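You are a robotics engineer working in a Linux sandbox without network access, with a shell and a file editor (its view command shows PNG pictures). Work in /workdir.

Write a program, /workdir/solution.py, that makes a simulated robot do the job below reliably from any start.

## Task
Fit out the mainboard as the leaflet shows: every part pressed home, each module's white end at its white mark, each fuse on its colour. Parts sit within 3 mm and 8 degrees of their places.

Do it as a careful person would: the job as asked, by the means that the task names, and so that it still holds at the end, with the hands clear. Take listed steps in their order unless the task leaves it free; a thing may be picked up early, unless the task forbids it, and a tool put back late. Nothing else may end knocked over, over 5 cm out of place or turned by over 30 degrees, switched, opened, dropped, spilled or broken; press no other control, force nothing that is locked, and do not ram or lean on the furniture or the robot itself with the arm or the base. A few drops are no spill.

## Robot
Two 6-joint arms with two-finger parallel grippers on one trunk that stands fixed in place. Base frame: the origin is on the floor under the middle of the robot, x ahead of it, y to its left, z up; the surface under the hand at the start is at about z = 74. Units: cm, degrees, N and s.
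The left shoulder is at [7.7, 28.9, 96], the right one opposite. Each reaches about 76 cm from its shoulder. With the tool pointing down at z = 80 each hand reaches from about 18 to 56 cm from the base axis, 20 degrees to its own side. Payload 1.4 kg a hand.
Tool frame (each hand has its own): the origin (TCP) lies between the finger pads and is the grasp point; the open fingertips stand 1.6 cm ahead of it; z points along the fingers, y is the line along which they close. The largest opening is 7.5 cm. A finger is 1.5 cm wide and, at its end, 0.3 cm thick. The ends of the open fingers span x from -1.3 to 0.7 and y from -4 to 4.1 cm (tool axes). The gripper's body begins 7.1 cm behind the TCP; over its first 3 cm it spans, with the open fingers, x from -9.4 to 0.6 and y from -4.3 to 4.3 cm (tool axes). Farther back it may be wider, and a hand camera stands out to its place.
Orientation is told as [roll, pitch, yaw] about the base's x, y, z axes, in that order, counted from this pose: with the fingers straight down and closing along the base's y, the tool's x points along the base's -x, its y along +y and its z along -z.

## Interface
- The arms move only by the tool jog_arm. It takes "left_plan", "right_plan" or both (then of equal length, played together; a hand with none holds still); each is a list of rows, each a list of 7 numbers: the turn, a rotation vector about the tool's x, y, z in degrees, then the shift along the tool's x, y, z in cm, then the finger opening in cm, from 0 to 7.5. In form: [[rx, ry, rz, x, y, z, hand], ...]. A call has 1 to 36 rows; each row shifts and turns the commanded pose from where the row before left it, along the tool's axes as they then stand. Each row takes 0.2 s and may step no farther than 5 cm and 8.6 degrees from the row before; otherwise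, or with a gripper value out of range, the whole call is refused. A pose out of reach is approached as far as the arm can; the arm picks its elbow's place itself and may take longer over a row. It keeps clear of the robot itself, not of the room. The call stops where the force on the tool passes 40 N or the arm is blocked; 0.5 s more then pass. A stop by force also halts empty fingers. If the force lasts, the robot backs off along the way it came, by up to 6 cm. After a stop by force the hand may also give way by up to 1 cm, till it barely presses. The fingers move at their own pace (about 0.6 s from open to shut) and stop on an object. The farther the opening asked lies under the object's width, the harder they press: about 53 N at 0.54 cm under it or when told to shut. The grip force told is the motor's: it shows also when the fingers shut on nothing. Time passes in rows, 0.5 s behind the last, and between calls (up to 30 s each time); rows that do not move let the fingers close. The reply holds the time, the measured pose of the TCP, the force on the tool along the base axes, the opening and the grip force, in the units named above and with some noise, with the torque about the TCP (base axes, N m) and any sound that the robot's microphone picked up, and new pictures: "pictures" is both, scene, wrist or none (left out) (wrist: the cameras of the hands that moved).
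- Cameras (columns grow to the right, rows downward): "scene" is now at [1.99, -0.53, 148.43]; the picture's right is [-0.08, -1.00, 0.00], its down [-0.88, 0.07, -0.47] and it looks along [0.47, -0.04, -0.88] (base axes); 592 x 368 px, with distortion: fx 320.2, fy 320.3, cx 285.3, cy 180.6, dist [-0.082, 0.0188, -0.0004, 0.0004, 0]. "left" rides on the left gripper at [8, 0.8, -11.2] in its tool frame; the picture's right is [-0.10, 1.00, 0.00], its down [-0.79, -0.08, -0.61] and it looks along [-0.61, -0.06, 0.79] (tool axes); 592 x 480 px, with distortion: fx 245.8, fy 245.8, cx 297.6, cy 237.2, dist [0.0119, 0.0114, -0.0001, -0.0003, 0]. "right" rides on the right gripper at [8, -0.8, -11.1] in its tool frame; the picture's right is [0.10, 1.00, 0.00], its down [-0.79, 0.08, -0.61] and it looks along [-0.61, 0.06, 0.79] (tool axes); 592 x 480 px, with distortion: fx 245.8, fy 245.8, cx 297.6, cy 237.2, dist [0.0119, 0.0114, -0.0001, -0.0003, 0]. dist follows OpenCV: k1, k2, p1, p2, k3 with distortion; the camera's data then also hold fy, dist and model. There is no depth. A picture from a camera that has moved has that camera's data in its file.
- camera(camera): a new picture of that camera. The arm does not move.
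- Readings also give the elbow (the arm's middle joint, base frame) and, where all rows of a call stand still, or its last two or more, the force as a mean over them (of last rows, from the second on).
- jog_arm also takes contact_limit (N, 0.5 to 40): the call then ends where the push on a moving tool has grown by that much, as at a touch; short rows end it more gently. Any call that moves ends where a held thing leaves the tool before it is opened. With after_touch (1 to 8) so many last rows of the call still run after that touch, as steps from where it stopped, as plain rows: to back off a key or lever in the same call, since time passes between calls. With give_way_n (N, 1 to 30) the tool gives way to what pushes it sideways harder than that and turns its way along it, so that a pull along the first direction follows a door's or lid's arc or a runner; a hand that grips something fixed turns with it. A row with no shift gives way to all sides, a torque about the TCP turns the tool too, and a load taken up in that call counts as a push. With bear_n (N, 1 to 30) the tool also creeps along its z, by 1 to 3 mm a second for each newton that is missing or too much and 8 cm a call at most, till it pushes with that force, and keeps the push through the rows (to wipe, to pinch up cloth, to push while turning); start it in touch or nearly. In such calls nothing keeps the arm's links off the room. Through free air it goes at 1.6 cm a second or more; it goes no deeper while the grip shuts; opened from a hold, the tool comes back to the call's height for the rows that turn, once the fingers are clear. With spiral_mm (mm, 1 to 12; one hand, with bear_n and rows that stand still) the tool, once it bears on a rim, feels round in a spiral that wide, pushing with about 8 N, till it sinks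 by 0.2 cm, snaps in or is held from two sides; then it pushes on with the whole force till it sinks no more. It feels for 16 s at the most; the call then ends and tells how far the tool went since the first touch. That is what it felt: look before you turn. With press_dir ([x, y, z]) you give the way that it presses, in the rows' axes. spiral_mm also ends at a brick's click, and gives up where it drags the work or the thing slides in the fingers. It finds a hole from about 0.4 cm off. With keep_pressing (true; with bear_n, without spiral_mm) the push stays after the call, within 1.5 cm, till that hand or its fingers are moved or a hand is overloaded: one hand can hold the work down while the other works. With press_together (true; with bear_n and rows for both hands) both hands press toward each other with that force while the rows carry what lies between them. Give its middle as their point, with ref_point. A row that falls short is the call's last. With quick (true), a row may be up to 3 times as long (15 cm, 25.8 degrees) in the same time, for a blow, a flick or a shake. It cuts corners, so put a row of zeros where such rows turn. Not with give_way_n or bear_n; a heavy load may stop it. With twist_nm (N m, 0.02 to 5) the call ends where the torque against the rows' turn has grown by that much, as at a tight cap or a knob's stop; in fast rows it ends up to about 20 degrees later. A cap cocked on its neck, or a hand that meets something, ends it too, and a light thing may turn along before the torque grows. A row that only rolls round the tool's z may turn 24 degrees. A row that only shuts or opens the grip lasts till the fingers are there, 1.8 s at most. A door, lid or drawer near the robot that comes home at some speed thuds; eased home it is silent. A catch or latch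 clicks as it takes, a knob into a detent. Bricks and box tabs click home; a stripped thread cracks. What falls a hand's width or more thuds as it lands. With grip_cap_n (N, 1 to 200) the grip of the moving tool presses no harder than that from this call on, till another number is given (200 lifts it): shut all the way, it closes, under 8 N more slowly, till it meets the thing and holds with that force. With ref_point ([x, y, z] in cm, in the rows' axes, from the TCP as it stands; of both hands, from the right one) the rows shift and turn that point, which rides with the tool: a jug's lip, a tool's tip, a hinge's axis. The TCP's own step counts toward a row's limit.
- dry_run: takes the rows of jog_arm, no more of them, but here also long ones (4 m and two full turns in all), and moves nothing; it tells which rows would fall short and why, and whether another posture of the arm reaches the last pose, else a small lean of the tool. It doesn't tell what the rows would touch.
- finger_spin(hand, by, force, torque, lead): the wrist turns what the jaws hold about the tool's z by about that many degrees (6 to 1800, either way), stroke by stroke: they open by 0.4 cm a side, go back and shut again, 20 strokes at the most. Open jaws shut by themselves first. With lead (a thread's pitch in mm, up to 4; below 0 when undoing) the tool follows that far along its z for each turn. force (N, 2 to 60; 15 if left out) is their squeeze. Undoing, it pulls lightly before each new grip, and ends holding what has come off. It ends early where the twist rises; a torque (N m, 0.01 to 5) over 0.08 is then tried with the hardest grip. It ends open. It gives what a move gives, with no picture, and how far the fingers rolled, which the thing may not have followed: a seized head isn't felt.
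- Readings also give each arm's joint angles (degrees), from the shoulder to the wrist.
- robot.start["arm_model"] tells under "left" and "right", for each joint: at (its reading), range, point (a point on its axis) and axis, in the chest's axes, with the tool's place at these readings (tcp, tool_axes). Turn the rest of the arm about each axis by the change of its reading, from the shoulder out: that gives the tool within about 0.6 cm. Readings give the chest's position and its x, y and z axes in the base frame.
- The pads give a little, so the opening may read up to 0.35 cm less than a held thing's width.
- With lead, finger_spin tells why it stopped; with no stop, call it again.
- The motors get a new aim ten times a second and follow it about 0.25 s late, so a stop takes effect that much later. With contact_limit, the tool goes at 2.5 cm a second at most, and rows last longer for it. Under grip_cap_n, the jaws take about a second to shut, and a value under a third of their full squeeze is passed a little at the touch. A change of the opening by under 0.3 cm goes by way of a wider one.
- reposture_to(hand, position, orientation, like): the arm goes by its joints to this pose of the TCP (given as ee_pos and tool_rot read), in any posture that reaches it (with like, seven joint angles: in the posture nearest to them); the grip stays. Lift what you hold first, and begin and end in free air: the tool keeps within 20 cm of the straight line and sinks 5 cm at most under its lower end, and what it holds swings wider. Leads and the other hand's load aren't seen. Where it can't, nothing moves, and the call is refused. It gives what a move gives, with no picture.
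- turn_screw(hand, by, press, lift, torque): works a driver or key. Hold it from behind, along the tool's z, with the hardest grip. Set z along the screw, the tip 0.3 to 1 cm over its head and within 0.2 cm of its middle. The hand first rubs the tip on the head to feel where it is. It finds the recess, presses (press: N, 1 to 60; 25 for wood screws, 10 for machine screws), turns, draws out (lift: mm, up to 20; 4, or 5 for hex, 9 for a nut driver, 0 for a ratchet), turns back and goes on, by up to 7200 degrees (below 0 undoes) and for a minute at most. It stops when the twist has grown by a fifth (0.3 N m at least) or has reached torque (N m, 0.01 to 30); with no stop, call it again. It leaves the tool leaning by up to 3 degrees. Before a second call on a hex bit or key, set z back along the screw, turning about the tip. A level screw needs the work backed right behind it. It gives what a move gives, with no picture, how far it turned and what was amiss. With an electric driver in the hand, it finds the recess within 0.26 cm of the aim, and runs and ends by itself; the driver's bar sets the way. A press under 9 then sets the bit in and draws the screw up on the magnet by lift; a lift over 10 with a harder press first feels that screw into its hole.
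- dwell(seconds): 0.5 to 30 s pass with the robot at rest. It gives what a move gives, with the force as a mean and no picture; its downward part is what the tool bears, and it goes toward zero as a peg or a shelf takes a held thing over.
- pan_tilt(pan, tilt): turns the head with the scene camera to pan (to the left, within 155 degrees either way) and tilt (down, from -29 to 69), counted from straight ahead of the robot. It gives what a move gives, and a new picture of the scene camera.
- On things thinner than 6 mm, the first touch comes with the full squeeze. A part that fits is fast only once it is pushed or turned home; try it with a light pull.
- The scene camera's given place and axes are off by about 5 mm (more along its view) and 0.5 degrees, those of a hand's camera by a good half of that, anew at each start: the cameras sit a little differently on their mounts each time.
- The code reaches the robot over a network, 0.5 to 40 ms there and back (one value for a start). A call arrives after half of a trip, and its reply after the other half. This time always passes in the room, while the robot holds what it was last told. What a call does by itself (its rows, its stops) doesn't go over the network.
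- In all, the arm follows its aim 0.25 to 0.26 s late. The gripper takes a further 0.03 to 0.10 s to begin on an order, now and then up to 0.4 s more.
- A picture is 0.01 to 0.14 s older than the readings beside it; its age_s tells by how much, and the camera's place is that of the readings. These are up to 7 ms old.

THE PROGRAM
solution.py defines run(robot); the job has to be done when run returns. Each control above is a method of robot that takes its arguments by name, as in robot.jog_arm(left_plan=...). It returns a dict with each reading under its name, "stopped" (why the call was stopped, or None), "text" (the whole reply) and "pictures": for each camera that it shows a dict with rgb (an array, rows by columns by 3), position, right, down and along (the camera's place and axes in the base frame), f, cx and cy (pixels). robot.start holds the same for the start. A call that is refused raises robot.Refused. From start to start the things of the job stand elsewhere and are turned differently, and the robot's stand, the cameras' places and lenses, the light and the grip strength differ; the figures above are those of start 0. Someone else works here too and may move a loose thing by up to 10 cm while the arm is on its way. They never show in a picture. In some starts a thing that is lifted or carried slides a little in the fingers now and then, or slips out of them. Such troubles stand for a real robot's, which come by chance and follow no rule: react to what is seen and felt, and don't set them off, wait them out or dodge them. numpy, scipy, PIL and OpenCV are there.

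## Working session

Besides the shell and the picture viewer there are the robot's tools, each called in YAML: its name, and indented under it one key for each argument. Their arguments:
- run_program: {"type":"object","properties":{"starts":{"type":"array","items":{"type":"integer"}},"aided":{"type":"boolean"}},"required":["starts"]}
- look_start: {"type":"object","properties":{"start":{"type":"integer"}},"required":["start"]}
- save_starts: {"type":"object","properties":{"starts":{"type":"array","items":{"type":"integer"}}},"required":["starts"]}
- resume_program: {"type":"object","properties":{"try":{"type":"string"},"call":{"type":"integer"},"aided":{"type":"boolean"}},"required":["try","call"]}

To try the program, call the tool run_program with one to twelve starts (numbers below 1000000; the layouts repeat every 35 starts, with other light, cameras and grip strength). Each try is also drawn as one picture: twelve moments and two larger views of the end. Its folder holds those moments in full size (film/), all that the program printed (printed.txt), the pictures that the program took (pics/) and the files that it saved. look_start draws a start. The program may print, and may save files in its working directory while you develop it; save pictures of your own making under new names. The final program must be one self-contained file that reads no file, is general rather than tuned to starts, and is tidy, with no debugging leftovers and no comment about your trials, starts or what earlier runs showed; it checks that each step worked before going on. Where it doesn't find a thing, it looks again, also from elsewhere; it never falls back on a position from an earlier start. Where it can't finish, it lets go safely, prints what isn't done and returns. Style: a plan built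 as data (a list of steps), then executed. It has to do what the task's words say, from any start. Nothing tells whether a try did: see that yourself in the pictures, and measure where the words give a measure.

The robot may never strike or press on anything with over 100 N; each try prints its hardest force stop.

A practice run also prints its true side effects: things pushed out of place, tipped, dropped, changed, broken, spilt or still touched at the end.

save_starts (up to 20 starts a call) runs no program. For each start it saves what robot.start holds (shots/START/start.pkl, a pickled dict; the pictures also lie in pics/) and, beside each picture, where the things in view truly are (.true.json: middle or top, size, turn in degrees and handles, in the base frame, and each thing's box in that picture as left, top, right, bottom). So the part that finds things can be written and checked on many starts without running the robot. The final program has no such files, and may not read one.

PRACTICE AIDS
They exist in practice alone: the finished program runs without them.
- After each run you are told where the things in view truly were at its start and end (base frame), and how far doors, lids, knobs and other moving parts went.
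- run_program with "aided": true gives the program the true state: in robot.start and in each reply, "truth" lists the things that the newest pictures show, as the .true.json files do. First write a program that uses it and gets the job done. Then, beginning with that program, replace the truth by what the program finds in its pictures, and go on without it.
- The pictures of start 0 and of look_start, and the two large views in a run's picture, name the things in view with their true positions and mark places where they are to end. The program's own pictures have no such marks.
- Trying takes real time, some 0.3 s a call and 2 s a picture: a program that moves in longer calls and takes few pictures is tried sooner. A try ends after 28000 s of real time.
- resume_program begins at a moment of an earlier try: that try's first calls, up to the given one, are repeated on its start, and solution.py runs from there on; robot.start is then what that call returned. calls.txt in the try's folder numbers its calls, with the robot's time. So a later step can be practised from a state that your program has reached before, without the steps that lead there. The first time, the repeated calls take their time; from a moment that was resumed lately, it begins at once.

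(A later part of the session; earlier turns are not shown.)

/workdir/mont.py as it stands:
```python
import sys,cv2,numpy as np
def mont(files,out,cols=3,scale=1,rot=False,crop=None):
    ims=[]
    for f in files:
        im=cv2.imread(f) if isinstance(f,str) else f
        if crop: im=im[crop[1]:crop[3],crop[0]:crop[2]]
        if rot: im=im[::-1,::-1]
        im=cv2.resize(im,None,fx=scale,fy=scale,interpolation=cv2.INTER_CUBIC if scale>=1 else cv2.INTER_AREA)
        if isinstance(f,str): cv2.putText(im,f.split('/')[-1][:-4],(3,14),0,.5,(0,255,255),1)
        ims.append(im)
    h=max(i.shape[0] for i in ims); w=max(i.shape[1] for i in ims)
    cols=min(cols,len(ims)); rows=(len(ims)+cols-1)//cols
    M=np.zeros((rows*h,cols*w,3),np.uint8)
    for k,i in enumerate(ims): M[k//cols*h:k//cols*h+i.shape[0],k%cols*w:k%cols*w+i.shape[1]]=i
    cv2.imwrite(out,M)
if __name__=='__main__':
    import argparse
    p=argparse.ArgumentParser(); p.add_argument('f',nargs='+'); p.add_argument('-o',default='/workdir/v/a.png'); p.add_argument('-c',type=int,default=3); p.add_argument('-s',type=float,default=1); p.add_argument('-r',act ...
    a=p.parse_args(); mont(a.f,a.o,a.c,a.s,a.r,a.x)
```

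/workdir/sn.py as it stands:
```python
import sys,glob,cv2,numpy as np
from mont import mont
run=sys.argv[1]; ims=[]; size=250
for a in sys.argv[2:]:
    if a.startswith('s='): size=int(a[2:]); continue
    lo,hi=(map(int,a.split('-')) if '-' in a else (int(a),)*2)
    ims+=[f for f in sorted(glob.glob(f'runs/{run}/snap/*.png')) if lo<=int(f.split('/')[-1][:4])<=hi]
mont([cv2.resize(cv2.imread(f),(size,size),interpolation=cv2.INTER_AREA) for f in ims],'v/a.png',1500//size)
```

run_program:
  starts: [36,57,45,62,39,42,48,53,58,63,66,54]

```text
start 36: the program ran to its end; ended at 677 s after 265 calls; force stops 0; side effects: none; picture: runs/034_start36/film.png
truly, at the start (base frame, cm): processor module middle [48.6, 23.5, 74.7], turned -113.0 degrees; screen module middle [48.3, 14.7, 74.7], turned 86.0 degrees; driver module middle [26.9, 17.2, 75.1], turned -116.0 degrees; driver module middle [28.0, 24.6, 75.1], turned -88.0 degrees; driver module middle [31.2, 10.9, 75.1], turned 141.0 degrees; driver module middle [34.4, 16.3, 75.1], turned -81.0 degrees; driver module middle [52.6, 14.8, 75.1], turned 156.0 degrees; blue relay middle [39.2, -14.5, 75.1], turned 7.0 degrees; blue relay middle [48.5, -24.9, 75.1], turned -44.0 degrees; red fuse middle [28.7, 1.2, 74.2], turned -162.0 degrees; blue fuse middle [27.9, -12.6, 74.2], turned -47.0 degrees; yellow fuse middle [21.2, 2.9, 74.4], turned -2.0 degrees; terminal plug middle [31.0, -6.4, 75.0], turned -27.0 degrees; terminal plug middle [31.6, -20.0, 75.0], turned 87.0 degrees; terminal plug middle [56.0, -4.3, 75.0], turned 84.0 degrees; terminal plug middle [55.6, 2.3, 75.0], turned 100.0 degrees
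truly, at the end (base frame, cm): processor module middle [48.6, 23.5, 74.7], turned -113.0 degrees; screen module middle [48.3, 14.7, 74.7], turned 86.0 degrees; driver module middle [26.9, 17.2, 75.1], turned -116.0 degrees; driver module middle [28.0, 24.6, 75.1], turned -88.0 degrees; driver module middle [31.2, 10.9, 75.1], turned 141.0 degrees; driver module middle [34.4, 16.3, 75.1], turned -81.0 degrees; driver module middle [52.6, 14.8, 75.1], turned 156.0 degrees; blue relay middle [39.2, -14.5, 75.1], turned 7.0 degrees; blue relay middle [48.5, -24.9, 75.1], turned -44.0 degrees; red fuse middle [28.7, 1.2, 74.2], turned -162.0 degrees; blue fuse middle [27.9, -12.6, 74.2], turned -47.0 degrees; yellow fuse middle [20.2, 4.1, 74.2], turned -68.0 degrees; terminal plug middle [31.0, -6.4, 75.0], turned -27.0 degrees; terminal plug middle [31.6, -20.0, 75.0], turned 87.0 degrees; terminal plug middle [56.0, -4.3, 75.0], turned 84.0 degrees; terminal plug middle [55.6, 2.3, 75.0], turned 100.0 degrees
yellow fuse: the yellow fuse is no longer where it was
yellow fuse: the left hand fell short
yellow fuse: the yellow fuse is not in the hand
yellow fuse: the yellow fuse is not in the hand
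yellow fuse: the yellow fuse is not in the hand
yellow fuse: the left hand cannot reach that far
yellow fuse: the right hand cannot reach that far
yellow fuse: the right hand cannot reach that far
too long
0 seated

start 57: the program ran to its end; ended at 284 s after 119 calls; force stops 0; side effects: none; picture: runs/034_start57/film.png
truly, at the start (base frame, cm): processor module middle [46.2, 29.9, 74.7], turned -87.0 degrees; screen module middle [52.4, 11.3, 74.7], turned -96.0 degrees; driver module middle [24.0, 7.9, 75.1], turned 84.0 degrees; driver module middle [23.5, 27.6, 75.1], turned 23.0 degrees; driver module middle [32.7, 18.2, 75.1], turned -15.0 degrees; driver module middle [26.0, 17.5, 75.1], turned -71.0 degrees; driver module middle [46.9, 21.4, 75.1], turned 173.0 degrees; blue relay middle [39.9, -12.9, 75.1], turned 176.0 degrees; blue relay middle [32.4, -15.3, 75.1], turned -168.0 degrees; red fuse middle [21.1, -7.2, 74.4], turned 89.0 degrees; blue fuse middle [26.7, -10.3, 74.2], turned -178.0 degrees; yellow fuse middle [18.6, 7.9, 74.2], turned -106.0 degrees; terminal plug middle [19.0, -12.2, 75.0], turned -166.0 degrees; terminal plug middle [48.8, -20.2, 75.0], turned -49.0 degrees; terminal plug middle [25.9, -14.0, 75.0], turned 88.0 degrees; terminal plug middle [46.2, -13.4, 75.0], turned -107.0 degrees
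truly, at the end (base frame, cm): processor module middle [46.2, 29.9, 74.7], turned -87.0 degrees; screen module middle [52.4, 11.3, 74.7], turned -96.0 degrees; driver module middle [24.0, 7.9, 75.1], turned 84.0 degrees; driver module middle [23.5, 27.6, 75.1], turned 23.0 degrees; driver module middle [32.7, 18.2, 75.1], turned -15.0 degrees; driver module middle [26.0, 17.5, 75.1], turned -71.0 degrees; driver module middle [46.9, 21.4, 75.1], turned 173.0 degrees; blue relay middle [39.9, -12.9, 75.1], turned 176.0 degrees; blue relay middle [32.4, -15.3, 75.1], turned -168.0 degrees; blue fuse middle [26.7, -10.3, 74.2], turned -178.0 degrees; terminal plug middle [19.0, -12.2, 75.0], turned -166.0 degrees; terminal plug middle [48.8, -20.2, 75.0], turned -49.0 degrees; terminal plug middle [25.9, -14.0, 75.0], turned 88.0 degrees; terminal plug middle [46.2, -13.4, 75.0], turned -107.0 degrees; terminal plug middle [50.6, 20.5, 75.0], turned -123.0 degrees; orange test button middle [33.0, 53.0, 78.2], slid to -0.0 (shut 0.0, open 0.2)
truly, parts that move: orange test button slides from 0 (shut) to 2 (open) mm: -0 at the start, -0 to -0 on the way, -0 at the end
1 seated

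start 45: the program ran to its end; ended at 431 s after 197 calls; force stops 0; side effects: none; picture: runs/034_start45/film.png
truly, at the start (base frame, cm): processor module middle [53.6, 8.5, 74.7], turned 161.0 degrees; screen module middle [43.5, 8.4, 74.7], turned -22.0 degrees; driver module middle [26.7, 2.4, 75.1], turned -42.0 degrees; driver module middle [35.7, 15.1, 75.1], turned -110.0 degrees; driver module middle [30.7, -2.8, 75.1], turned 140.0 degrees; driver module middle [40.0, 13.7, 75.1], turned -10.0 degrees; driver module middle [54.6, -5.9, 75.1], turned -43.0 degrees; blue relay middle [54.6, -26.7, 75.1], turned -85.0 degrees; blue relay middle [36.8, -28.3, 75.1], turned 158.0 degrees; red fuse middle [27.2, -24.7, 74.2], turned 134.0 degrees; blue fuse middle [22.7, -22.8, 74.2], turned -93.0 degrees; yellow fuse middle [22.7, -7.5, 74.4], turned 5.0 degrees; terminal plug middle [31.2, -22.2, 75.0], turned 53.0 degrees; terminal plug middle [55.7, -19.0, 75.0], turned -75.0 degrees; terminal plug middle [25.5, -28.6, 75.0], turned 5.0 degrees; terminal plug middle [26.7, -18.0, 75.0], turned -106.0 degrees
truly, at the end (base frame, cm): processor module middle [53.6, 8.5, 74.7], turned 161.0 degrees; screen module middle [43.5, 8.4, 74.7], turned -22.0 degrees; driver module middle [26.7, 2.4, 75.1], turned -42.0 degrees; driver module middle [35.7, 15.1, 75.1], turned -110.0 degrees; driver module middle [30.7, -2.8, 75.1], turned 140.0 degrees; driver module middle [40.0, 13.7, 75.1], turned -10.0 degrees; driver module middle [54.6, -5.9, 75.1], turned -43.0 degrees; blue relay middle [54.6, -26.7, 75.1], turned -85.0 degrees; blue relay middle [36.8, -28.3, 75.1], turned 158.0 degrees; red fuse middle [27.2, -24.7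, 74.2], turned 134.0 degrees; blue fuse middle [22.7, -22.8, 74.2], turned -93.0 degrees; yellow fuse middle [39.0, -18.5, 76.5], turned 90.0 degrees; terminal plug middle [31.2, -22.2, 75.0], turned 53.0 degrees; terminal plug middle [55.7, -19.0, 75.0], turned -75.0 degrees; terminal plug middle [25.5, -28.6, 75.0], turned 5.0 degrees; terminal plug middle [26.7, -18.0, 75.0], turned -106.0 degrees
yellow fuse: the left hand cannot reach that far
yellow fuse: the yellow fuse is no longer where it was
1 seated

start 62: the program ran to its end; ended at 463 s after 206 calls; force stops 0; side effects: none; picture: runs/034_start62/film.png
truly, at the start (base frame, cm): processor module middle [53.0, 17.3, 74.7], turned -49.0 degrees; screen module middle [47.2, 11.8, 74.7], turned -93.0 degrees; driver module middle [29.9, -3.5, 75.1], turned 55.0 degrees; driver module middle [22.9, 4.6, 75.1], turned -108.0 degrees; driver module middle [34.1, 7.2, 75.1], turned -161.0 degrees; driver module middle [28.9, 3.9, 75.1], turned -19.0 degrees; driver module middle [38.6, 10.2, 75.1], turned 9.0 degrees; blue relay middle [32.5, -21.7, 75.1], turned -102.0 degrees; blue relay middle [26.8, 8.3, 75.1], turned -122.0 degrees; red fuse middle [23.8, -19.7, 74.2], turned -45.0 degrees; blue fuse middle [30.6, -17.9, 74.5], turned 103.0 degrees; yellow fuse middle [25.4, -2.4, 74.2], turned -3.0 degrees; terminal plug middle [45.9, -28.7, 75.0], turned 11.0 degrees; terminal plug middle [32.0, -28.0, 75.0], turned -2.0 degrees; terminal plug middle [27.7, -25.9, 75.0], turned 58.0 degrees; terminal plug middle [45.7, -33.7, 75.0], turned 10.0 degrees
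truly, at the end (base frame, cm): processor module middle [53.0, 17.3, 74.7], turned -49.0 degrees; screen module middle [47.2, 11.8, 74.7], turned -93.0 degrees; driver module middle [29.9, -3.5, 75.1], turned 55.0 degrees; driver module middle [22.9, 4.6, 75.1], turned -108.0 degrees; driver module middle [34.1, 7.2, 75.1], turned -161.0 degrees; driver module middle [28.9, 3.9, 75.1], turned -19.0 degrees; driver module middle [38.6, 10.2, 75.1], turned 9.0 degrees; blue relay middle [32.5, -21.7, 75.1], turned -102.0 degrees; blue relay middle [26.8, 8.3, 75.1], turned -122.0 degrees; red fuse middle [23.8, -19.7, 74.2], turned -45.0 degrees; blue fuse middle [39.0, -16.2, 76.6], turned 90.0 degrees; yellow fuse middle [25.4, -2.4, 74.2], turned -3.0 degrees; terminal plug middle [45.9, -28.7, 75.0], turned 11.0 degrees; terminal plug middle [32.0, -28.0, 75.0], turned -2.0 degrees; terminal plug middle [27.7, -25.9, 75.0], turned 58.0 degrees; terminal plug middle [45.7, -33.7, 75.0], turned 10.0 degrees
blue fuse: the blue fuse is not in the hand
blue fuse: the blue fuse does not enter its socket
1 seated

start 39: the program ran to its end; ended at 283 s after 111 calls; force stops 0; side effects: none; picture: runs/034_start39/film.png
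truly, at the start (base frame, cm): processor module middle [65.3, 26.5, 74.7], turned 6.0 degrees; screen module middle [66.3, 9.0, 74.7], turned 153.0 degrees; driver module middle [36.7, 2.0, 75.1], turned 113.0 degrees; driver module middle [37.2, 7.9, 75.1], turned -126.0 degrees; driver module middle [41.5, 1.2, 75.1], turned -122.0 degrees; driver module middle [58.1, 12.4, 75.1], turned -49.0 degrees; driver module middle [44.5, 10.6, 75.1], turned -144.0 degrees; blue relay middle [50.1, -25.8, 75.1], turned 91.0 degrees; blue relay middle [48.2, -19.5, 75.1], turned 44.0 degrees; red fuse middle [34.9, -6.2, 74.4], turned -161.0 degrees; blue fuse middle [33.1, 1.4, 74.2], turned 150.0 degrees; yellow fuse middle [32.6, 8.7, 74.2], turned 112.0 degrees; terminal plug middle [62.2, -19.2, 75.0], turned -145.0 degrees; terminal plug middle [38.8, -23.2, 75.0], turned 73.0 degrees; terminal plug middle [38.0, 14.2, 75.0], turned 111.0 degrees; terminal plug middle [53.6, -30.5, 75.0], turned 84.0 degrees
truly, at the end (base frame, cm): processor module middle [65.3, 26.5, 74.7], turned 6.0 degrees; screen module middle [66.3, 9.0, 74.7], turned 153.0 degrees; driver module middle [36.7, 2.0, 75.1], turned 113.0 degrees; driver module middle [37.2, 7.9, 75.1], turned -126.0 degrees; driver module middle [41.5, 1.2, 75.1], turned -122.0 degrees; driver module middle [58.1, 12.4, 75.1], turned -49.0 degrees; driver module middle [44.5, 10.6, 75.1], turned -144.0 degrees; blue relay middle [50.1, -25.8, 75.1], turned 91.0 degrees; blue relay middle [48.2, -19.5, 75.1], turned 44.0 degrees; red fuse middle [49.0, -8.9, 76.6], turned -90.0 degrees; blue fuse middle [33.1, 1.4, 74.2], turned 150.0 degrees; yellow fuse middle [32.6, 8.7, 74.2], turned 112.0 degrees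; terminal plug middle [62.2, -19.2, 75.0], turned -145.0 degrees; terminal plug middle [38.8, -23.2, 75.0], turned 73.0 degrees; terminal plug middle [38.0, 14.2, 75.0], turned 111.0 degrees; terminal plug middle [53.6, -30.5, 75.0], turned 84.0 degrees
1 seated

start 42: the program ran to its end; ended at 278 s after 108 calls; force stops 0; side effects: none; picture: runs/034_start42/film.png
truly, at the start (base frame, cm): processor module middle [55.9, 22.6, 74.7], turned -73.0 degrees; screen module middle [62.7, 7.0, 74.7], turned 4.0 degrees; driver module middle [31.0, 1.6, 75.1], turned 51.0 degrees; driver module middle [37.5, 11.1, 75.1], turned -16.0 degrees; driver module middle [37.0, 6.8, 75.1], turned 96.0 degrees; driver module middle [42.1, 10.4, 75.1], turned -113.0 degrees; driver module middle [44.1, 6.1, 75.1], turned 36.0 degrees; blue relay middle [47.4, -24.5, 75.1], turned 67.0 degrees; blue relay middle [58.6, -24.2, 75.1], turned -124.0 degrees; red fuse middle [32.1, -5.2, 74.5], turned 10.0 degrees; blue fuse middle [30.4, -14.8, 74.2], turned 129.0 degrees; yellow fuse middle [30.4, 8.2, 74.2], turned 104.0 degrees; terminal plug middle [31.4, -33.3, 75.0], turned 62.0 degrees; terminal plug middle [43.6, -31.9, 75.0], turned -76.0 degrees; terminal plug middle [58.2, 2.7, 75.0], turned -108.0 degrees; terminal plug middle [25.1, -15.4, 75.0], turned -120.0 degrees
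truly, at the end (base frame, cm): processor module middle [55.9, 22.6, 74.7], turned -73.0 degrees; screen module middle [62.7, 7.0, 74.7], turned 4.0 degrees; driver module middle [31.0, 1.6, 75.1], turned 51.0 degrees; driver module middle [37.5, 11.1, 75.1], turned -16.0 degrees; driver module middle [37.0, 6.8, 75.1], turned 96.0 degrees; driver module middle [42.1, 10.4, 75.1], turned -113.0 degrees; driver module middle [44.1, 6.1, 75.1], turned 36.0 degrees; blue relay middle [47.4, -24.5, 75.1], turned 67.0 degrees; blue relay middle [58.6, -24.2, 75.1], turned -124.0 degrees; red fuse middle [44.0, -13.9, 76.5], turned 90.0 degrees; blue fuse middle [30.4, -14.8, 74.2], turned 129.0 degrees; yellow fuse middle [30.4, 8.2, 74.2], turned 104.0 degrees; terminal plug middle [31.4, -33.3, 75.0], turned 62.0 degrees; terminal plug middle [43.6, -31.9, 75.0], turned -76.0 degrees; terminal plug middle [58.2, 2.7, 75.0], turned -108.0 degrees; terminal plug middle [25.1, -15.4, 75.0], turned -120.0 degrees
1 seated

start 48: the program ran to its end; ended at 274 s after 104 calls; force stops 0; side effects: none; picture: runs/034_start48/film.png
truly, at the start (base frame, cm): processor module middle [55.1, 22.5, 74.7], turned 8.0 degrees; screen module middle [65.1, 16.4, 74.7], turned 18.0 degrees; driver module middle [38.6, 11.4, 75.1], turned -147.0 degrees; driver module middle [34.0, 23.8, 75.1], turned 167.0 degrees; driver module middle [41.2, 21.6, 75.1], turned 144.0 degrees; driver module middle [46.1, 24.7, 75.1], turned -47.0 degrees; driver module middle [39.6, 16.7, 75.1], turned -97.0 degrees; blue relay middle [46.5, -16.1, 75.1], turned 138.0 degrees; blue relay middle [32.4, -4.2, 75.1], turned 56.0 degrees; red fuse middle [40.9, -2.2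, 74.2], turned -12.0 degrees; blue fuse middle [44.1, -8.0, 74.2], turned -46.0 degrees; yellow fuse middle [34.4, 8.2, 75.0], turned -135.0 degrees; terminal plug middle [35.6, 17.7, 75.0], turned -41.0 degrees; terminal plug middle [39.4, -8.4, 75.0], turned -13.0 degrees; terminal plug middle [65.8, -9.8, 75.0], turned -1.0 degrees; terminal plug middle [32.2, -14.4, 75.0], turned -165.0 degrees
truly, at the end (base frame, cm): processor module middle [55.1, 22.5, 74.7], turned 8.0 degrees; screen module middle [65.1, 16.4, 74.7], turned 18.0 degrees; driver module middle [38.6, 11.4, 75.1], turned -147.0 degrees; driver module middle [34.0, 23.8, 75.1], turned 167.0 degrees; driver module middle [41.2, 21.6, 75.1], turned 144.0 degrees; driver module middle [46.1, 24.7, 75.1], turned -47.0 degrees; driver module middle [42.0, 14.9, 75.1], turned -104.0 degrees; blue relay middle [46.5, -16.1, 75.1], turned 138.0 degrees; blue relay middle [32.4, -4.2, 75.1], turned 56.0 degrees; red fuse middle [40.9, -2.2, 74.2], turned -12.0 degrees; blue fuse middle [44.1, -8.0, 74.2], turned -46.0 degrees; yellow fuse middle [49.0, -3.5, 76.5], turned 89.0 degrees; terminal plug middle [35.6, 17.7, 75.0], turned -41.0 degrees; terminal plug middle [39.4, -8.4, 75.0], turned -13.0 degrees; terminal plug middle [65.8, -9.8, 75.0], turned -1.0 degrees; terminal plug middle [32.2, -14.4, 75.0], turned -165.0 degrees
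1 seated

start 53: the program ran to its end; ended at 254 s after 101 calls; force stops 0; side effects: none; picture: runs/034_start53/film.png
truly, at the start (base frame, cm): processor module middle [50.8, 27.7, 74.7], turned -93.0 degrees; screen module middle [53.3, 22.0, 74.7], turned -166.0 degrees; driver module middle [40.5, 20.6, 75.1], turned 166.0 degrees; driver module middle [27.8, 19.0, 75.1], turned -165.0 degrees; driver module middle [44.5, 23.4, 75.1], turned -107.0 degrees; driver module middle [33.8, 20.6, 75.1], turned 66.0 degrees; driver module middle [54.7, 16.2, 75.1], turned 18.0 degrees; blue relay middle [45.4, -10.9, 75.1], turned 58.0 degrees; blue relay middle [37.8, -10.1, 75.1], turned 120.0 degrees; red fuse middle [27.3, 10.2, 74.4], turned 3.0 degrees; blue fuse middle [21.1, -7.7, 74.2], turned -10.0 degrees; yellow fuse middle [20.1, 9.0, 74.2], turned -27.0 degrees; terminal plug middle [24.5, -14.7, 75.0], turned 24.0 degrees; terminal plug middle [36.2, -15.6, 75.0], turned 14.0 degrees; terminal plug middle [28.8, -7.0, 75.0], turned -41.0 degrees; terminal plug middle [56.8, -13.6, 75.0], turned -63.0 degrees
truly, at the end (base frame, cm): processor module middle [50.8, 27.7, 74.7], turned -93.0 degrees; screen module middle [53.3, 22.0, 74.7], turned -166.0 degrees; driver module middle [40.5, 20.6, 75.1], turned 166.0 degrees; driver module middle [27.8, 19.0, 75.1], turned -165.0 degrees; driver module middle [44.5, 23.4, 75.1], turned -107.0 degrees; driver module middle [33.8, 20.6, 75.1], turned 66.0 degrees; driver module middle [54.7, 16.2, 75.1], turned 18.0 degrees; blue relay middle [45.4, -10.9, 75.1], turned 58.0 degrees; blue relay middle [37.8, -10.1, 75.1], turned 120.0 degrees; blue fuse middle [21.1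, -7.7, 74.2], turned -10.0 degrees; yellow fuse middle [20.1, 9.0, 74.2], turned -27.0 degrees; terminal plug middle [24.5, -14.7, 75.0], turned 24.0 degrees; terminal plug middle [36.2, -15.6, 75.0], turned 14.0 degrees; terminal plug middle [28.8, -7.0, 75.0], turned -41.0 degrees; terminal plug middle [56.8, -13.6, 75.0], turned -63.0 degrees; terminal plug middle [57.2, 11.8, 75.0], turned 133.0 degrees
1 seated

start 58: the program ran to its end; ended at 302 s after 129 calls; force stops 0; side effects: none; picture: runs/034_start58/film.png
truly, at the start (base frame, cm): screen module middle [59.5, 28.1, 74.7], turned 134.0 degrees; driver module middle [48.6, 29.2, 75.1], turned 104.0 degrees; driver module middle [35.4, 25.3, 75.1], turned 164.0 degrees; driver module middle [40.4, 28.1, 75.1], turned -38.0 degrees; driver module middle [38.7, 33.6, 75.1], turned 171.0 degrees; driver module middle [52.9, 27.8, 75.1], turned 169.0 degrees; blue relay middle [31.5, -9.6, 75.1], turned 56.0 degrees; blue relay middle [47.6, -7.3, 75.1], turned 82.0 degrees; red fuse middle [29.8, -2.1, 74.2], turned -63.0 degrees; blue fuse middle [32.7, 3.8, 74.4], turned 57.0 degrees; yellow fuse middle [30.8, 18.5, 74.2], turned 13.0 degrees; terminal plug middle [58.8, 1.4, 75.0], turned -107.0 degrees; terminal plug middle [34.0, -2.0, 75.0], turned -83.0 degrees; terminal plug middle [36.2, -12.7, 75.0], turned 92.0 degrees; terminal plug middle [53.1, -12.4, 75.0], turned 159.0 degrees; terminal plug middle [60.1, 5.4, 75.0], turned -160.0 degrees
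truly, at the end (base frame, cm): processor module middle [56.5, 35.2, 74.7], turned -162.0 degrees; screen module middle [59.5, 28.1, 74.7], turned 134.0 degrees; driver module middle [48.6, 29.2, 75.1], turned 104.0 degrees; driver module middle [35.4, 25.3, 75.1], turned 164.0 degrees; driver module middle [40.4, 28.1, 75.1], turned -38.0 degrees; driver module middle [38.7, 33.6, 75.1], turned 171.0 degrees; driver module middle [52.9, 27.8, 75.1], turned 169.0 degrees; blue relay middle [31.5, -9.6, 75.1], turned 56.0 degrees; blue relay middle [47.6, -7.3, 75.1], turned 82.0 degrees; red fuse middle [29.8, -2.1, 74.2], turned -63.0 degrees; blue fuse middle [44.0, 3.8, 76.5], turned 91.0 degrees; yellow fuse middle [30.8, 18.5, 74.2], turned 13.0 degrees; terminal plug middle [58.8, 1.4, 75.0], turned -107.0 degrees; terminal plug middle [34.0, -2.0, 75.0], turned -83.0 degrees; terminal plug middle [36.2, -12.7, 75.0], turned 92.0 degrees; terminal plug middle [53.1, -12.4, 75.0], turned 159.0 degrees
blue fuse: stopped in row 11 (left hand): the held thing left the tool; the commanded pose is now the measured one
1 seated

start 63: the program ran to its end; ended at 413 s after 158 calls; force stops 0; side effects: none; picture: runs/034_start63/film.png
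truly, at the start (base frame, cm): processor module middle [40.8, 10.0, 74.7], turned -88.0 degrees; screen module middle [55.8, 5.1, 74.7], turned 127.0 degrees; driver module middle [35.6, 14.5, 75.1], turned 65.0 degrees; driver module middle [23.3, 18.9, 75.1], turned -121.0 degrees; driver module middle [33.0, 8.4, 75.1], turned -72.0 degrees; driver module middle [33.6, 18.4, 75.1], turned -87.0 degrees; driver module middle [55.5, 10.8, 75.1], turned 177.0 degrees; blue relay middle [22.0, -14.8, 75.1], turned 99.0 degrees; blue relay middle [32.2, -28.0, 75.1], turned -149.0 degrees; red fuse middle [21.9, -10.2, 74.2], turned -145.0 degrees; blue fuse middle [33.8, -20.5, 74.2], turned -170.0 degrees; yellow fuse middle [26.0, 0.2, 74.8], turned -94.0 degrees; terminal plug middle [28.7, 9.7, 75.0], turned -85.0 degrees; terminal plug middle [50.6, -22.2, 75.0], turned 153.0 degrees; terminal plug middle [55.8, -0.7, 75.0], turned -2.0 degrees; terminal plug middle [31.5, -8.3, 75.0], turned 44.0 degrees
truly, at the end (base frame, cm): processor module middle [40.8, 10.0, 74.7], turned -88.0 degrees; screen module middle [55.8, 5.1, 74.7], turned 127.0 degrees; driver module middle [35.6, 14.5, 75.1], turned 65.0 degrees; driver module middle [23.3, 18.9, 75.1], turned -121.0 degrees; driver module middle [33.0, 8.4, 75.1], turned -72.0 degrees; driver module middle [33.6, 18.4, 75.1], turned -87.0 degrees; driver module middle [55.5, 10.8, 75.1], turned 177.0 degrees; blue relay middle [22.0, -14.8, 75.1], turned 99.0 degrees; blue relay middle [32.2, -28.0, 75.1], turned -149.0 degrees; red fuse middle [21.9, -10.2, 74.2], turned -145.0 degrees; blue fuse middle [33.8, -20.5, 74.2], turned -170.0 degrees; yellow fuse middle [39.0, -13.5, 76.5], turned 91.0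 degrees; terminal plug middle [28.7, 9.7, 75.0], turned -85.0 degrees; terminal plug middle [50.6, -22.2, 75.0], turned 153.0 degrees; terminal plug middle [55.8, -0.7, 75.0], turned -2.0 degrees; terminal plug middle [31.5, -8.3, 75.0], turned 44.0 degrees
yellow fuse: the rack has come along with the yellow fuse
1 seated

start 66: the program ran to its end; ended at 254 s after 98 calls; force stops 0; side effects: none; picture: runs/034_start66/film.png
truly, at the start (base frame, cm): processor module middle [47.4, 22.8, 74.7], turned 29.0 degrees; screen module middle [60.5, 25.1, 74.7], turned 19.0 degrees; driver module middle [36.3, 13.2, 75.1], turned -92.0 degrees; driver module middle [34.0, 31.4, 75.1], turned -94.0 degrees; driver module middle [27.5, 14.7, 75.1], turned 53.0 degrees; driver module middle [35.5, 26.6, 75.1], turned 6.0 degrees; driver module middle [58.8, 16.1, 75.1], turned -44.0 degrees; blue relay middle [29.8, 25.4, 75.1], turned 138.0 degrees; blue relay middle [60.2, -18.9, 75.1], turned -157.0 degrees; red fuse middle [37.1, 0.2, 74.2], turned 86.0 degrees; blue fuse middle [33.2, -11.5, 74.2], turned -36.0 degrees; yellow fuse middle [30.8, 7.0, 75.0], turned 43.0 degrees; terminal plug middle [51.1, -11.3, 75.0], turned -23.0 degrees; terminal plug middle [45.5, -19.5, 75.0], turned -44.0 degrees; terminal plug middle [61.5, -6.8, 75.0], turned 10.0 degrees; terminal plug middle [36.2, 17.9, 75.0], turned -34.0 degrees
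truly, at the end (base frame, cm): processor module middle [47.4, 22.8, 74.7], turned 29.0 degrees; screen module middle [60.5, 25.1, 74.7], turned 19.0 degrees; driver module middle [36.3, 13.2, 75.1], turned -92.0 degrees; driver module middle [34.0, 31.4, 75.1], turned -94.0 degrees; driver module middle [27.5, 14.7, 75.1], turned 53.0 degrees; driver module middle [35.5, 26.6, 75.1], turned 6.0 degrees; driver module middle [58.8, 16.1, 75.1], turned -44.0 degrees; blue relay middle [29.8, 25.4, 75.1], turned 138.0 degrees; blue relay middle [60.2, -18.9, 75.1], turned -157.0 degrees; red fuse middle [37.1, 0.2, 74.2], turned 86.0 degrees; blue fuse middle [33.2, -11.5, 74.2], turned -36.0 degrees; terminal plug middle [51.1, -11.3, 75.0], turned -23.0 degrees; terminal plug middle [45.5, -19.5, 75.0], turned -44.0 degrees; terminal plug middle [61.5, -6.8, 75.0], turned 10.0 degrees; terminal plug middle [36.2, 17.9, 75.0], turned -34.0 degrees; terminal plug middle [37.7, -13.0, 75.0], turned 115.0 degrees
1 seated

start 54: the program ran to its end; ended at 290 s after 128 calls; force stops 0; side effects: none; picture: runs/034_start54/film.png
truly, at the start (base frame, cm): processor module middle [44.5, 26.9, 74.7], turned -114.0 degrees; screen module middle [63.4, 18.4, 74.7], turned 143.0 degrees; driver module middle [49.7, 20.7, 75.1], turned -66.0 degrees; driver module middle [37.8, 28.8, 75.1], turned -91.0 degrees; driver module middle [37.2, 20.5, 75.1], turned 28.0 degrees; driver module middle [42.0, 20.9, 75.1], turned -120.0 degrees; driver module middle [51.4, 26.9, 75.1], turned 146.0 degrees; blue relay middle [43.9, -16.1, 75.1], turned 40.0 degrees; blue relay middle [39.9, -11.5, 75.1], turned -143.0 degrees; red fuse middle [32.2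, 1.4, 74.6], turned -79.0 degrees; blue fuse middle [36.1, -12.6, 74.2], turned -161.0 degrees; yellow fuse middle [33.0, 15.6, 74.2], turned 94.0 degrees; terminal plug middle [56.5, 19.5, 75.0], turned -33.0 degrees; terminal plug middle [44.1, -1.8, 75.0], turned 104.0 degrees; terminal plug middle [54.3, -9.4, 75.0], turned -134.0 degrees; terminal plug middle [39.4, -15.8, 75.0], turned -88.0 degrees
truly, at the end (base frame, cm): processor module middle [44.5, 26.9, 74.7], turned -114.0 degrees; screen module middle [63.4, 18.4, 74.7], turned 143.0 degrees; driver module middle [49.7, 20.7, 75.1], turned -66.0 degrees; driver module middle [37.8, 28.8, 75.1], turned -91.0 degrees; driver module middle [37.2, 20.5, 75.1], turned 28.0 degrees; driver module middle [42.0, 20.9, 75.1], turned -120.0 degrees; driver module middle [51.4, 26.9, 75.1], turned 146.0 degrees; blue relay middle [43.9, -16.1, 75.1], turned 40.0 degrees; blue relay middle [39.9, -11.5, 75.1], turned -143.0 degrees; red fuse middle [49.0, 1.1, 76.6], turned -88.0 degrees; blue fuse middle [36.1, -12.6, 74.2], turned -161.0 degrees; yellow fuse middle [33.0, 15.6, 74.2], turned 94.0 degrees; terminal plug middle [56.5, 19.5, 75.0], turned -33.0 degrees; terminal plug middle [44.1, -1.8, 75.0], turned 104.0 degrees; terminal plug middle [54.3, -9.4, 75.0], turned -134.0 degrees; terminal plug middle [39.4, -15.8, 75.0], turned -88.0 degrees
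red fuse: the red fuse is not square in the fingers
1 seated
```

```bash
cd /workdir; for s in 36 45 62 58 63 54; do echo == $s; grep '=====\|!!!!!\|PUSHED' runs/034_start$s/out.txt | cut -c1-150; done; python3 sn.py 034_start36 45-270 s=187
```

```text
== 36
[49] ===== yellow fuse right axis 0 tilt -44.79 [22.16  3.66 74.27] 0.70 (0.8, 0, 0.9) cost 22.56 stop [ 36.08 -14.23]
[53] !!!!! yellow fuse the yellow fuse is no longer where it was
[61] ===== yellow fuse left axis 0 tilt -45.21 [22.07  4.01 74.58] 0.91 (0.5, -45, 0.9) cost 30.46 stop [32.25  7.71]
[64] ===== yellow fuse right axis 0 tilt 15.21 [22.74  3.5  74.54] 0.91 (0.8, 15, 0.9) cost 17.14 stop [25.25 -2.29]
[67] ===== yellow fuse left axis 0 tilt 27.21 [22.    3.87 74.26] 0.91 (0.8, -45, 0.9) cost 25.56 stop [42.58 21.23]
[70] ===== yellow fuse left axis 0 tilt 32.79 [22.1   3.27 74.63] 0.91 (0.8, 0, 0.9) cost 23.16 stop [29.75  8.21]
[73] !!!!! yellow fuse the left hand fell short
[83] ===== yellow fuse right axis 0 tilt 15.21 [22.13  3.44 74.33] 0.76 (0.8, -45, 0.9) cost 24.25 stop [25.25 -2.29]
[93] ===== yellow fuse right axis 0 tilt 26.79 [22.21  3.78 74.27] 0.80 (0.28, 15, 0.9) cost 22.97 stop [ 57.58 -25.85]
[96] ===== yellow fuse left axis 0 tilt 27.21 [22.11  4.08 74.29] 0.80 (0.8, -45, 0.9) cost 24.39 stop [42.58 21.23]
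[99] ===== yellow fuse right axis 0 tilt 15.21 [22.08  3.3  74.26] 0.80 (0.8, -45, 0.9) cost 26.56 stop [25.25 -2.29]
[117] !!!!! yellow fuse the yellow fuse is not in the hand
[128] ===== yellow fuse left axis 0 tilt -45.21 [22.16  4.   74.24] 0.71 (0.8, -45, 0.55) cost 27.61 stop [32.25  7.71]
[131] ===== yellow fuse right axis 0 tilt 32.79 [21.84  3.56 74.27] 0.71 (0.28, 15, 0.9) cost 23.52 stop [ 57.58 -27.65]
[134] ===== yellow fuse right axis 0 tilt 26.79 [21.81  4.09 74.29] 0.71 (0.28, 30, 0.9) cost 24.24 stop [ 57.58 -25.85]
[154] !!!!! yellow fuse the yellow fuse is not in the hand
[165] ===== yellow fuse left axis 0 tilt 27.21 [21.8   3.93 74.24] 0.82 (0.8, -45, 0.9) cost 24.98 stop [42.58 21.23]
[177] !!!!! yellow fuse the yellow fuse is not in the hand
[188] ===== yellow fuse left axis 0 tilt 2.79 [21.01  4.72 74.26] 0.76 (0.8, 45, 0.9) cost 23.70 stop [25.25 -2.29]
[194] !!!!! yellow fuse the left hand cannot reach that far
[205] ===== yellow fuse right axis 0 tilt 2.79 [20.93  4.76 74.28] 0.86 (0.8, 45, 0.9) cost 24.71 stop [ 35.87 -14.48]
[208] ===== yellow fuse right axis 0 tilt -44.79 [21.04  5.33 74.27] 0.86 (0.5, 45, 0.9) cost 34.13 stop [ 36.08 -14.23]
[219] !!!!! yellow fuse the right hand cannot reach that far
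[231] ===== yellow fuse right axis 0 tilt -44.79 [21.07  4.97 74.29] 0.84 (0.5, 45, 0.55) cost 39.99 stop [ 36.08 -14.23]
[235] ===== yellow fuse right axis 0 tilt 14.79 [20.99  4.94 74.25] 0.84 (0.8, 45, 0.9) cost 29.05 stop [ 57.58 -25.85]
[237] ===== yellow fuse right axis 0 tilt -44.79 [21.    5.32 74.27] 0.84 (0.28, 45, 0.55) cost 41.77 stop [ 36.08 -14.23]
[248] !!!!! yellow fuse the right hand cannot reach that far
[260] ===== yellow fuse right axis 0 tilt -44.79 [20.88  4.95 74.26] 0.82 (0.5, 45, 0.55) cost 47.94 stop [ 36.08 -14.23]
== 45
[51] ===== yellow fuse left axis 0 tilt -32.79 [24.72 -7.24 74.61] 0.72 (0.8, -15, 0.9) cost 15.31 stop [40.19  6.92]
[57] !!!!! yellow fuse the left hand cannot reach that far
[68] ===== yellow fuse left axis 0 tilt 14.79 [24.55 -7.55 74.27] 0.81 (0.8, -45, 0.9) cost 17.25 stop [25.13 18.98]
[84] ===== yellow fuse left axis 0 tilt 8.79 [25.87 17.75 74.24] 1.00 (0.5, 0, 0) cost 9.07 stop [25.13 18.98]
[86] ===== yellow fuse left axis 0 tilt 14.79 [25.74 18.07 74.23] 1.00 (0.8, -30, 0) cost 11.36 stop [25.13 18.98]
[102] ===== yellow fuse left axis 0 tilt 14.79 [26.02 17.85 74.24] 1.00 (0.8, 0, 0) cost 6.63 stop [25.13 18.98]
[104] ===== yellow fuse right axis 0 tilt -44.79 [25.83 18.42 74.25] 1.00 (0.8, 0, 0) cost 2.89 stop None
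[108] !!!!! yellow fuse the yellow fuse is no longer where it was
[119] ===== yellow fuse right axis 0 tilt -44.79 [23.83 14.16 74.27] 0.77 (0.8, 0, 0) cost 5.47 stop None
[168] PUSHED yellow fuse try 10 sink 0.15 z -0.04
[173] PUSHED yellow fuse try 11 sink 0.24 z -0.16
[179] PUSHED yellow fuse try 12 sink 0.46 z 0.14
== 62
[49] ===== blue fuse right axis 0 tilt -3.21 [ 31.58 -17.68  74.87] 0.98 (0.5, 0, 0.9) cost 16.30 stop [ 54.25 -25.29]
[59] !!!!! blue fuse the blue fuse is not in the hand
[70] ===== blue fuse left axis 0 tilt 14.79 [ 32.21 -18.4   74.24] 0.98 (0.5, 0, 0) cost 11.10 stop [26.25 16.71]
[91] ===== blue fuse right axis 0 tilt -44.79 [26.26 15.71 74.24] 1.00 (0.8, 0, 0) cost 2.97 stop None
[109] PUSHED blue fuse try 0 sink 0.01 z 0.20
[117] PUSHED blue fuse try 3 sink 0.10 z 0.06
[141] !!!!! blue fuse the blue fuse does not enter its socket
[157] ===== blue fuse right axis 0 tilt 3.21 [ 56.64 -15.47  74.27] 0.96 (0.8, 0, 0) cost 8.44 stop [ 41.08 -25.77]
[173] ===== blue fuse right axis 0 tilt -44.79 [ 40.2  -26.32  74.24] 1.00 (0.8, 0, 0) cost 5.48 stop None
[196] PUSHED blue fuse try 2 sink 0.52 z 0.27
== 58
[51] ===== blue fuse left axis 0 tilt 26.79 [32.84  3.38 74.42] 0.96 (0.8, 0, 0) cost 10.47 stop [31.08 28.85]
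[53] ===== blue fuse left axis 0 tilt -9.21 [32.81  3.35 74.66] 0.96 (0.5, 0, 0) cost 11.18 stop [29.75 23.29]
[55] ===== blue fuse left axis 0 tilt 32.79 [32.97  3.47 74.56] 0.96 (0.8, 0, 0) cost 10.84 stop [31.08 28.85]
[66] !!!!! blue fuse stopped in row 11 (left hand): the held thing left the tool; the commanded pose is now the measured one
[77] ===== blue fuse left axis 0 tilt -2.79 [33.77  7.12 74.62] 0.92 (0.8, 0, 0.55) cost 12.50 stop [33.37 34.02]
[93] ===== blue fuse left axis 0 tilt -44.79 [32.44 35.08 74.24] 1.00 (0.8, 0, 0) cost 4.24 stop None
[112] PUSHED blue fuse try 0 sink 0.47 z 0.15
== 63
[49] ===== yellow fuse left axis 0 tilt -8.79 [25.55  0.51 74.81] 0.83 (0.8, -15, 0.9) cost 14.46 stop [43.19 17.92]
[61] !!!!! yellow fuse the rack has come along with the yellow fuse
[72] ===== yellow fuse right axis 0 tilt -21.21 [25.02  0.82 74.73] 0.93 (0.8, 0, 0) cost 9.74 stop [ 28.42 -13.85]
[81] ===== yellow fuse right axis 0 tilt -9.21 [25.15  1.42 74.97] 0.87 (0.8, 0, 0) cost 7.69 stop [ 28.42 -13.85]
[89] ===== yellow fuse right axis 0 tilt -21.21 [25.06  1.22 74.83] 0.91 (0.8, 0, 0) cost 7.74 stop [ 28.42 -13.85]
[98] ===== yellow fuse right axis 0 tilt 2.79 [25.21  1.14 74.71] 0.73 (0.8, 0, 0) cost 7.26 stop [ 28.42 -13.85]
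[115] ===== yellow fuse right axis 0 tilt -44.79 [ 28.7  -14.78  74.24] 1.00 (0.8, 0, 0) cost 3.39 stop None
[137] PUSHED yellow fuse try 3 sink 0.37 z 0.62
[141] PUSHED yellow fuse try 4 sink 0.38 z 0.62
== 54
[49] ===== red fuse right axis 0 tilt -8.79 [33.04  1.08 74.84] 0.96 (0.8, 0, 0.55) cost 18.26 stop [ 35.08 -21.15]
[59] !!!!! red fuse the red fuse is not square in the fingers
[70] ===== red fuse left axis 0 tilt -21.21 [32.57  1.39 74.85] 0.96 (0.8, 0, 0.55) cost 18.39 stop [40.08 -4.77]
[88] ===== red fuse left axis 0 tilt 38.79 [38.97 -5.48 74.24] 1.00 (0.8, 0, 0) cost 9.40 stop None
[118] PUSHED red fuse try 4 sink 0.60 z 0.03
```

View /workdir/v/a.png

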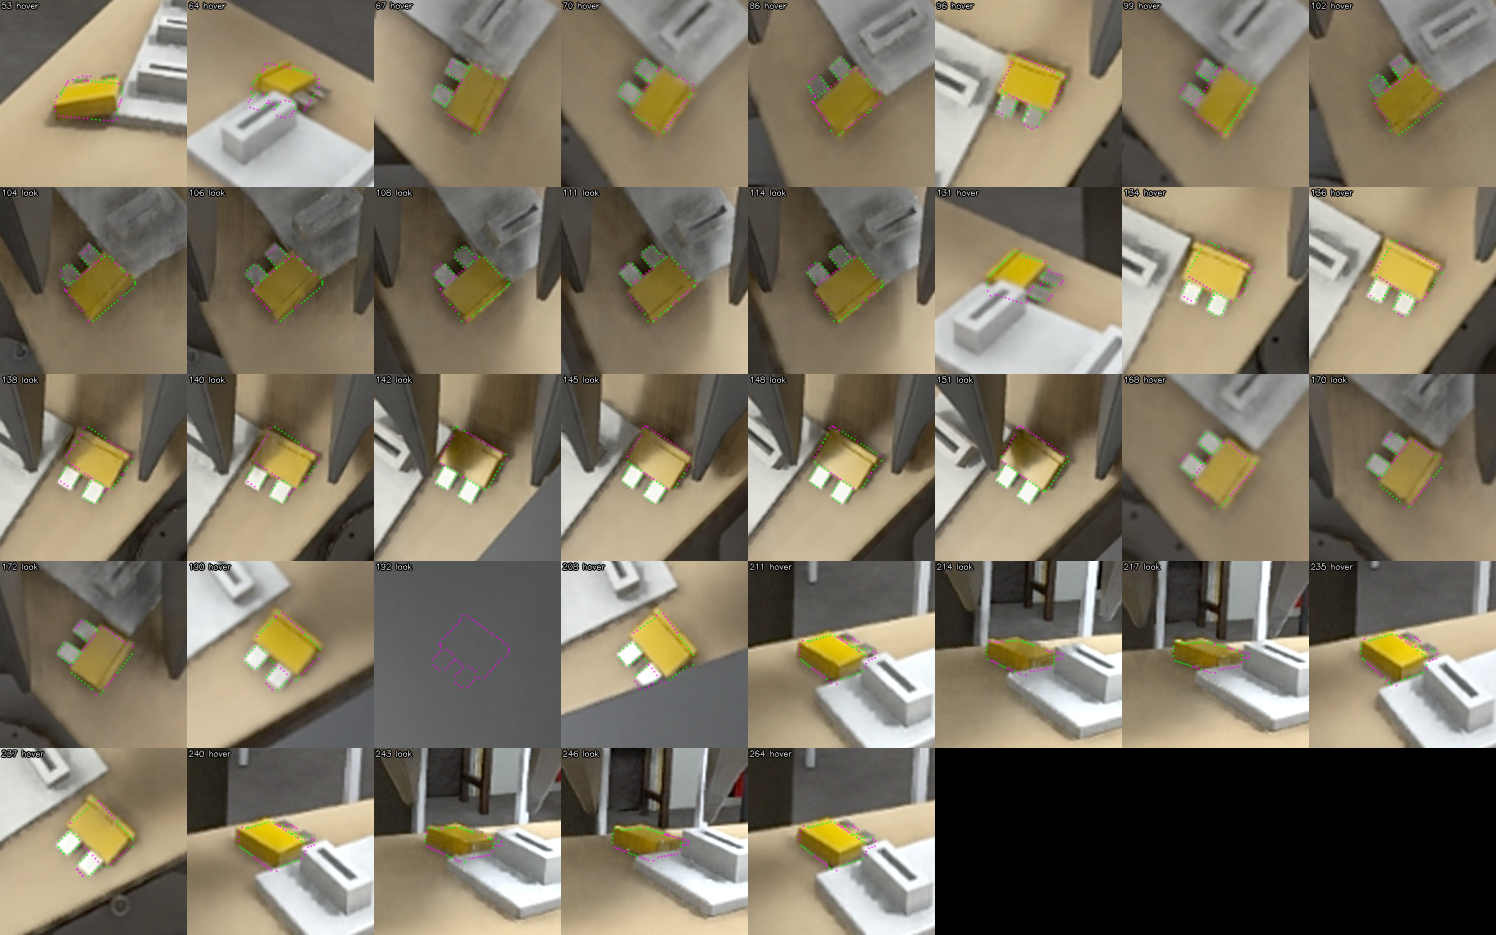

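```bash
cd /workdir && ls && wc -l src/*.py && cat build.py && ls runs | tail -20
```

```text
BP.pkl
PK.pkl
__pycache__
a1.py
a2.py
a3.py
a4.py
a5.py
a6.py
a7.py
b1.py
b2.py
b3.out
b3.py
b4.py
b5.py
ba2.pkl
ba2.py
ba3.pkl
ba3.py
boardm.py
build.py
cal2.py
cams0.pkl
dbg.py
dev.py
e.py
e1.py
e2.py
e3.py
ed.py
eng.py
fuses.py
kin.py
mont.py
old
old_sol.py
p1.py
pics
pm.py
rackf.py
refit.py
runs
ser.py
shots
sn.py
sol.py
solution.py
src
st.py
start0
t1.pkl
t1.py
t2.py
t3.py
t4.py
t5.out
t5.py
t6.py
t7.py
t8.py
tools.py
tr.py
v
vis0.py
x0.py
x1.py
y1.py
y2.py
y3.py
y4.py
y5.py
z1.py
z2.py
z3.py
z4.py
z5.py
z6.py
z7.py
z8.py
z9.py
    94 src/s1_geom.py
   181 src/s2_shapes.py
   440 src/s3_vision.py
   292 src/s4_arm.py
   227 src/s5_plan.py
   303 src/s6_bench.py
   511 src/s7_job.py
  2048 total
import glob,sys,re
s=''.join(open(f).read() for f in sorted(glob.glob('/workdir/src/s[0-9]_*.py'))).rstrip()+'\n'
open('/workdir/sol.py','w').write(s)
if len(sys.argv)>1:
    if sys.argv[1]=='final': s=''.join(l for l in s.splitlines(True) if not l.rstrip().endswith('#D'))
    elif sys.argv[1]!='dev': s+=open(sys.argv[1]).read()
    open('/workdir/solution.py','w').write(s)
033_start1
033_start11
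033_start12
033_start2
033_start20
033_start22
033_start29
033_start30
034_start36
034_start39
034_start42
034_start45
034_start48
034_start53
034_start54
034_start57
034_start58
034_start62
034_start63
034_start66
```

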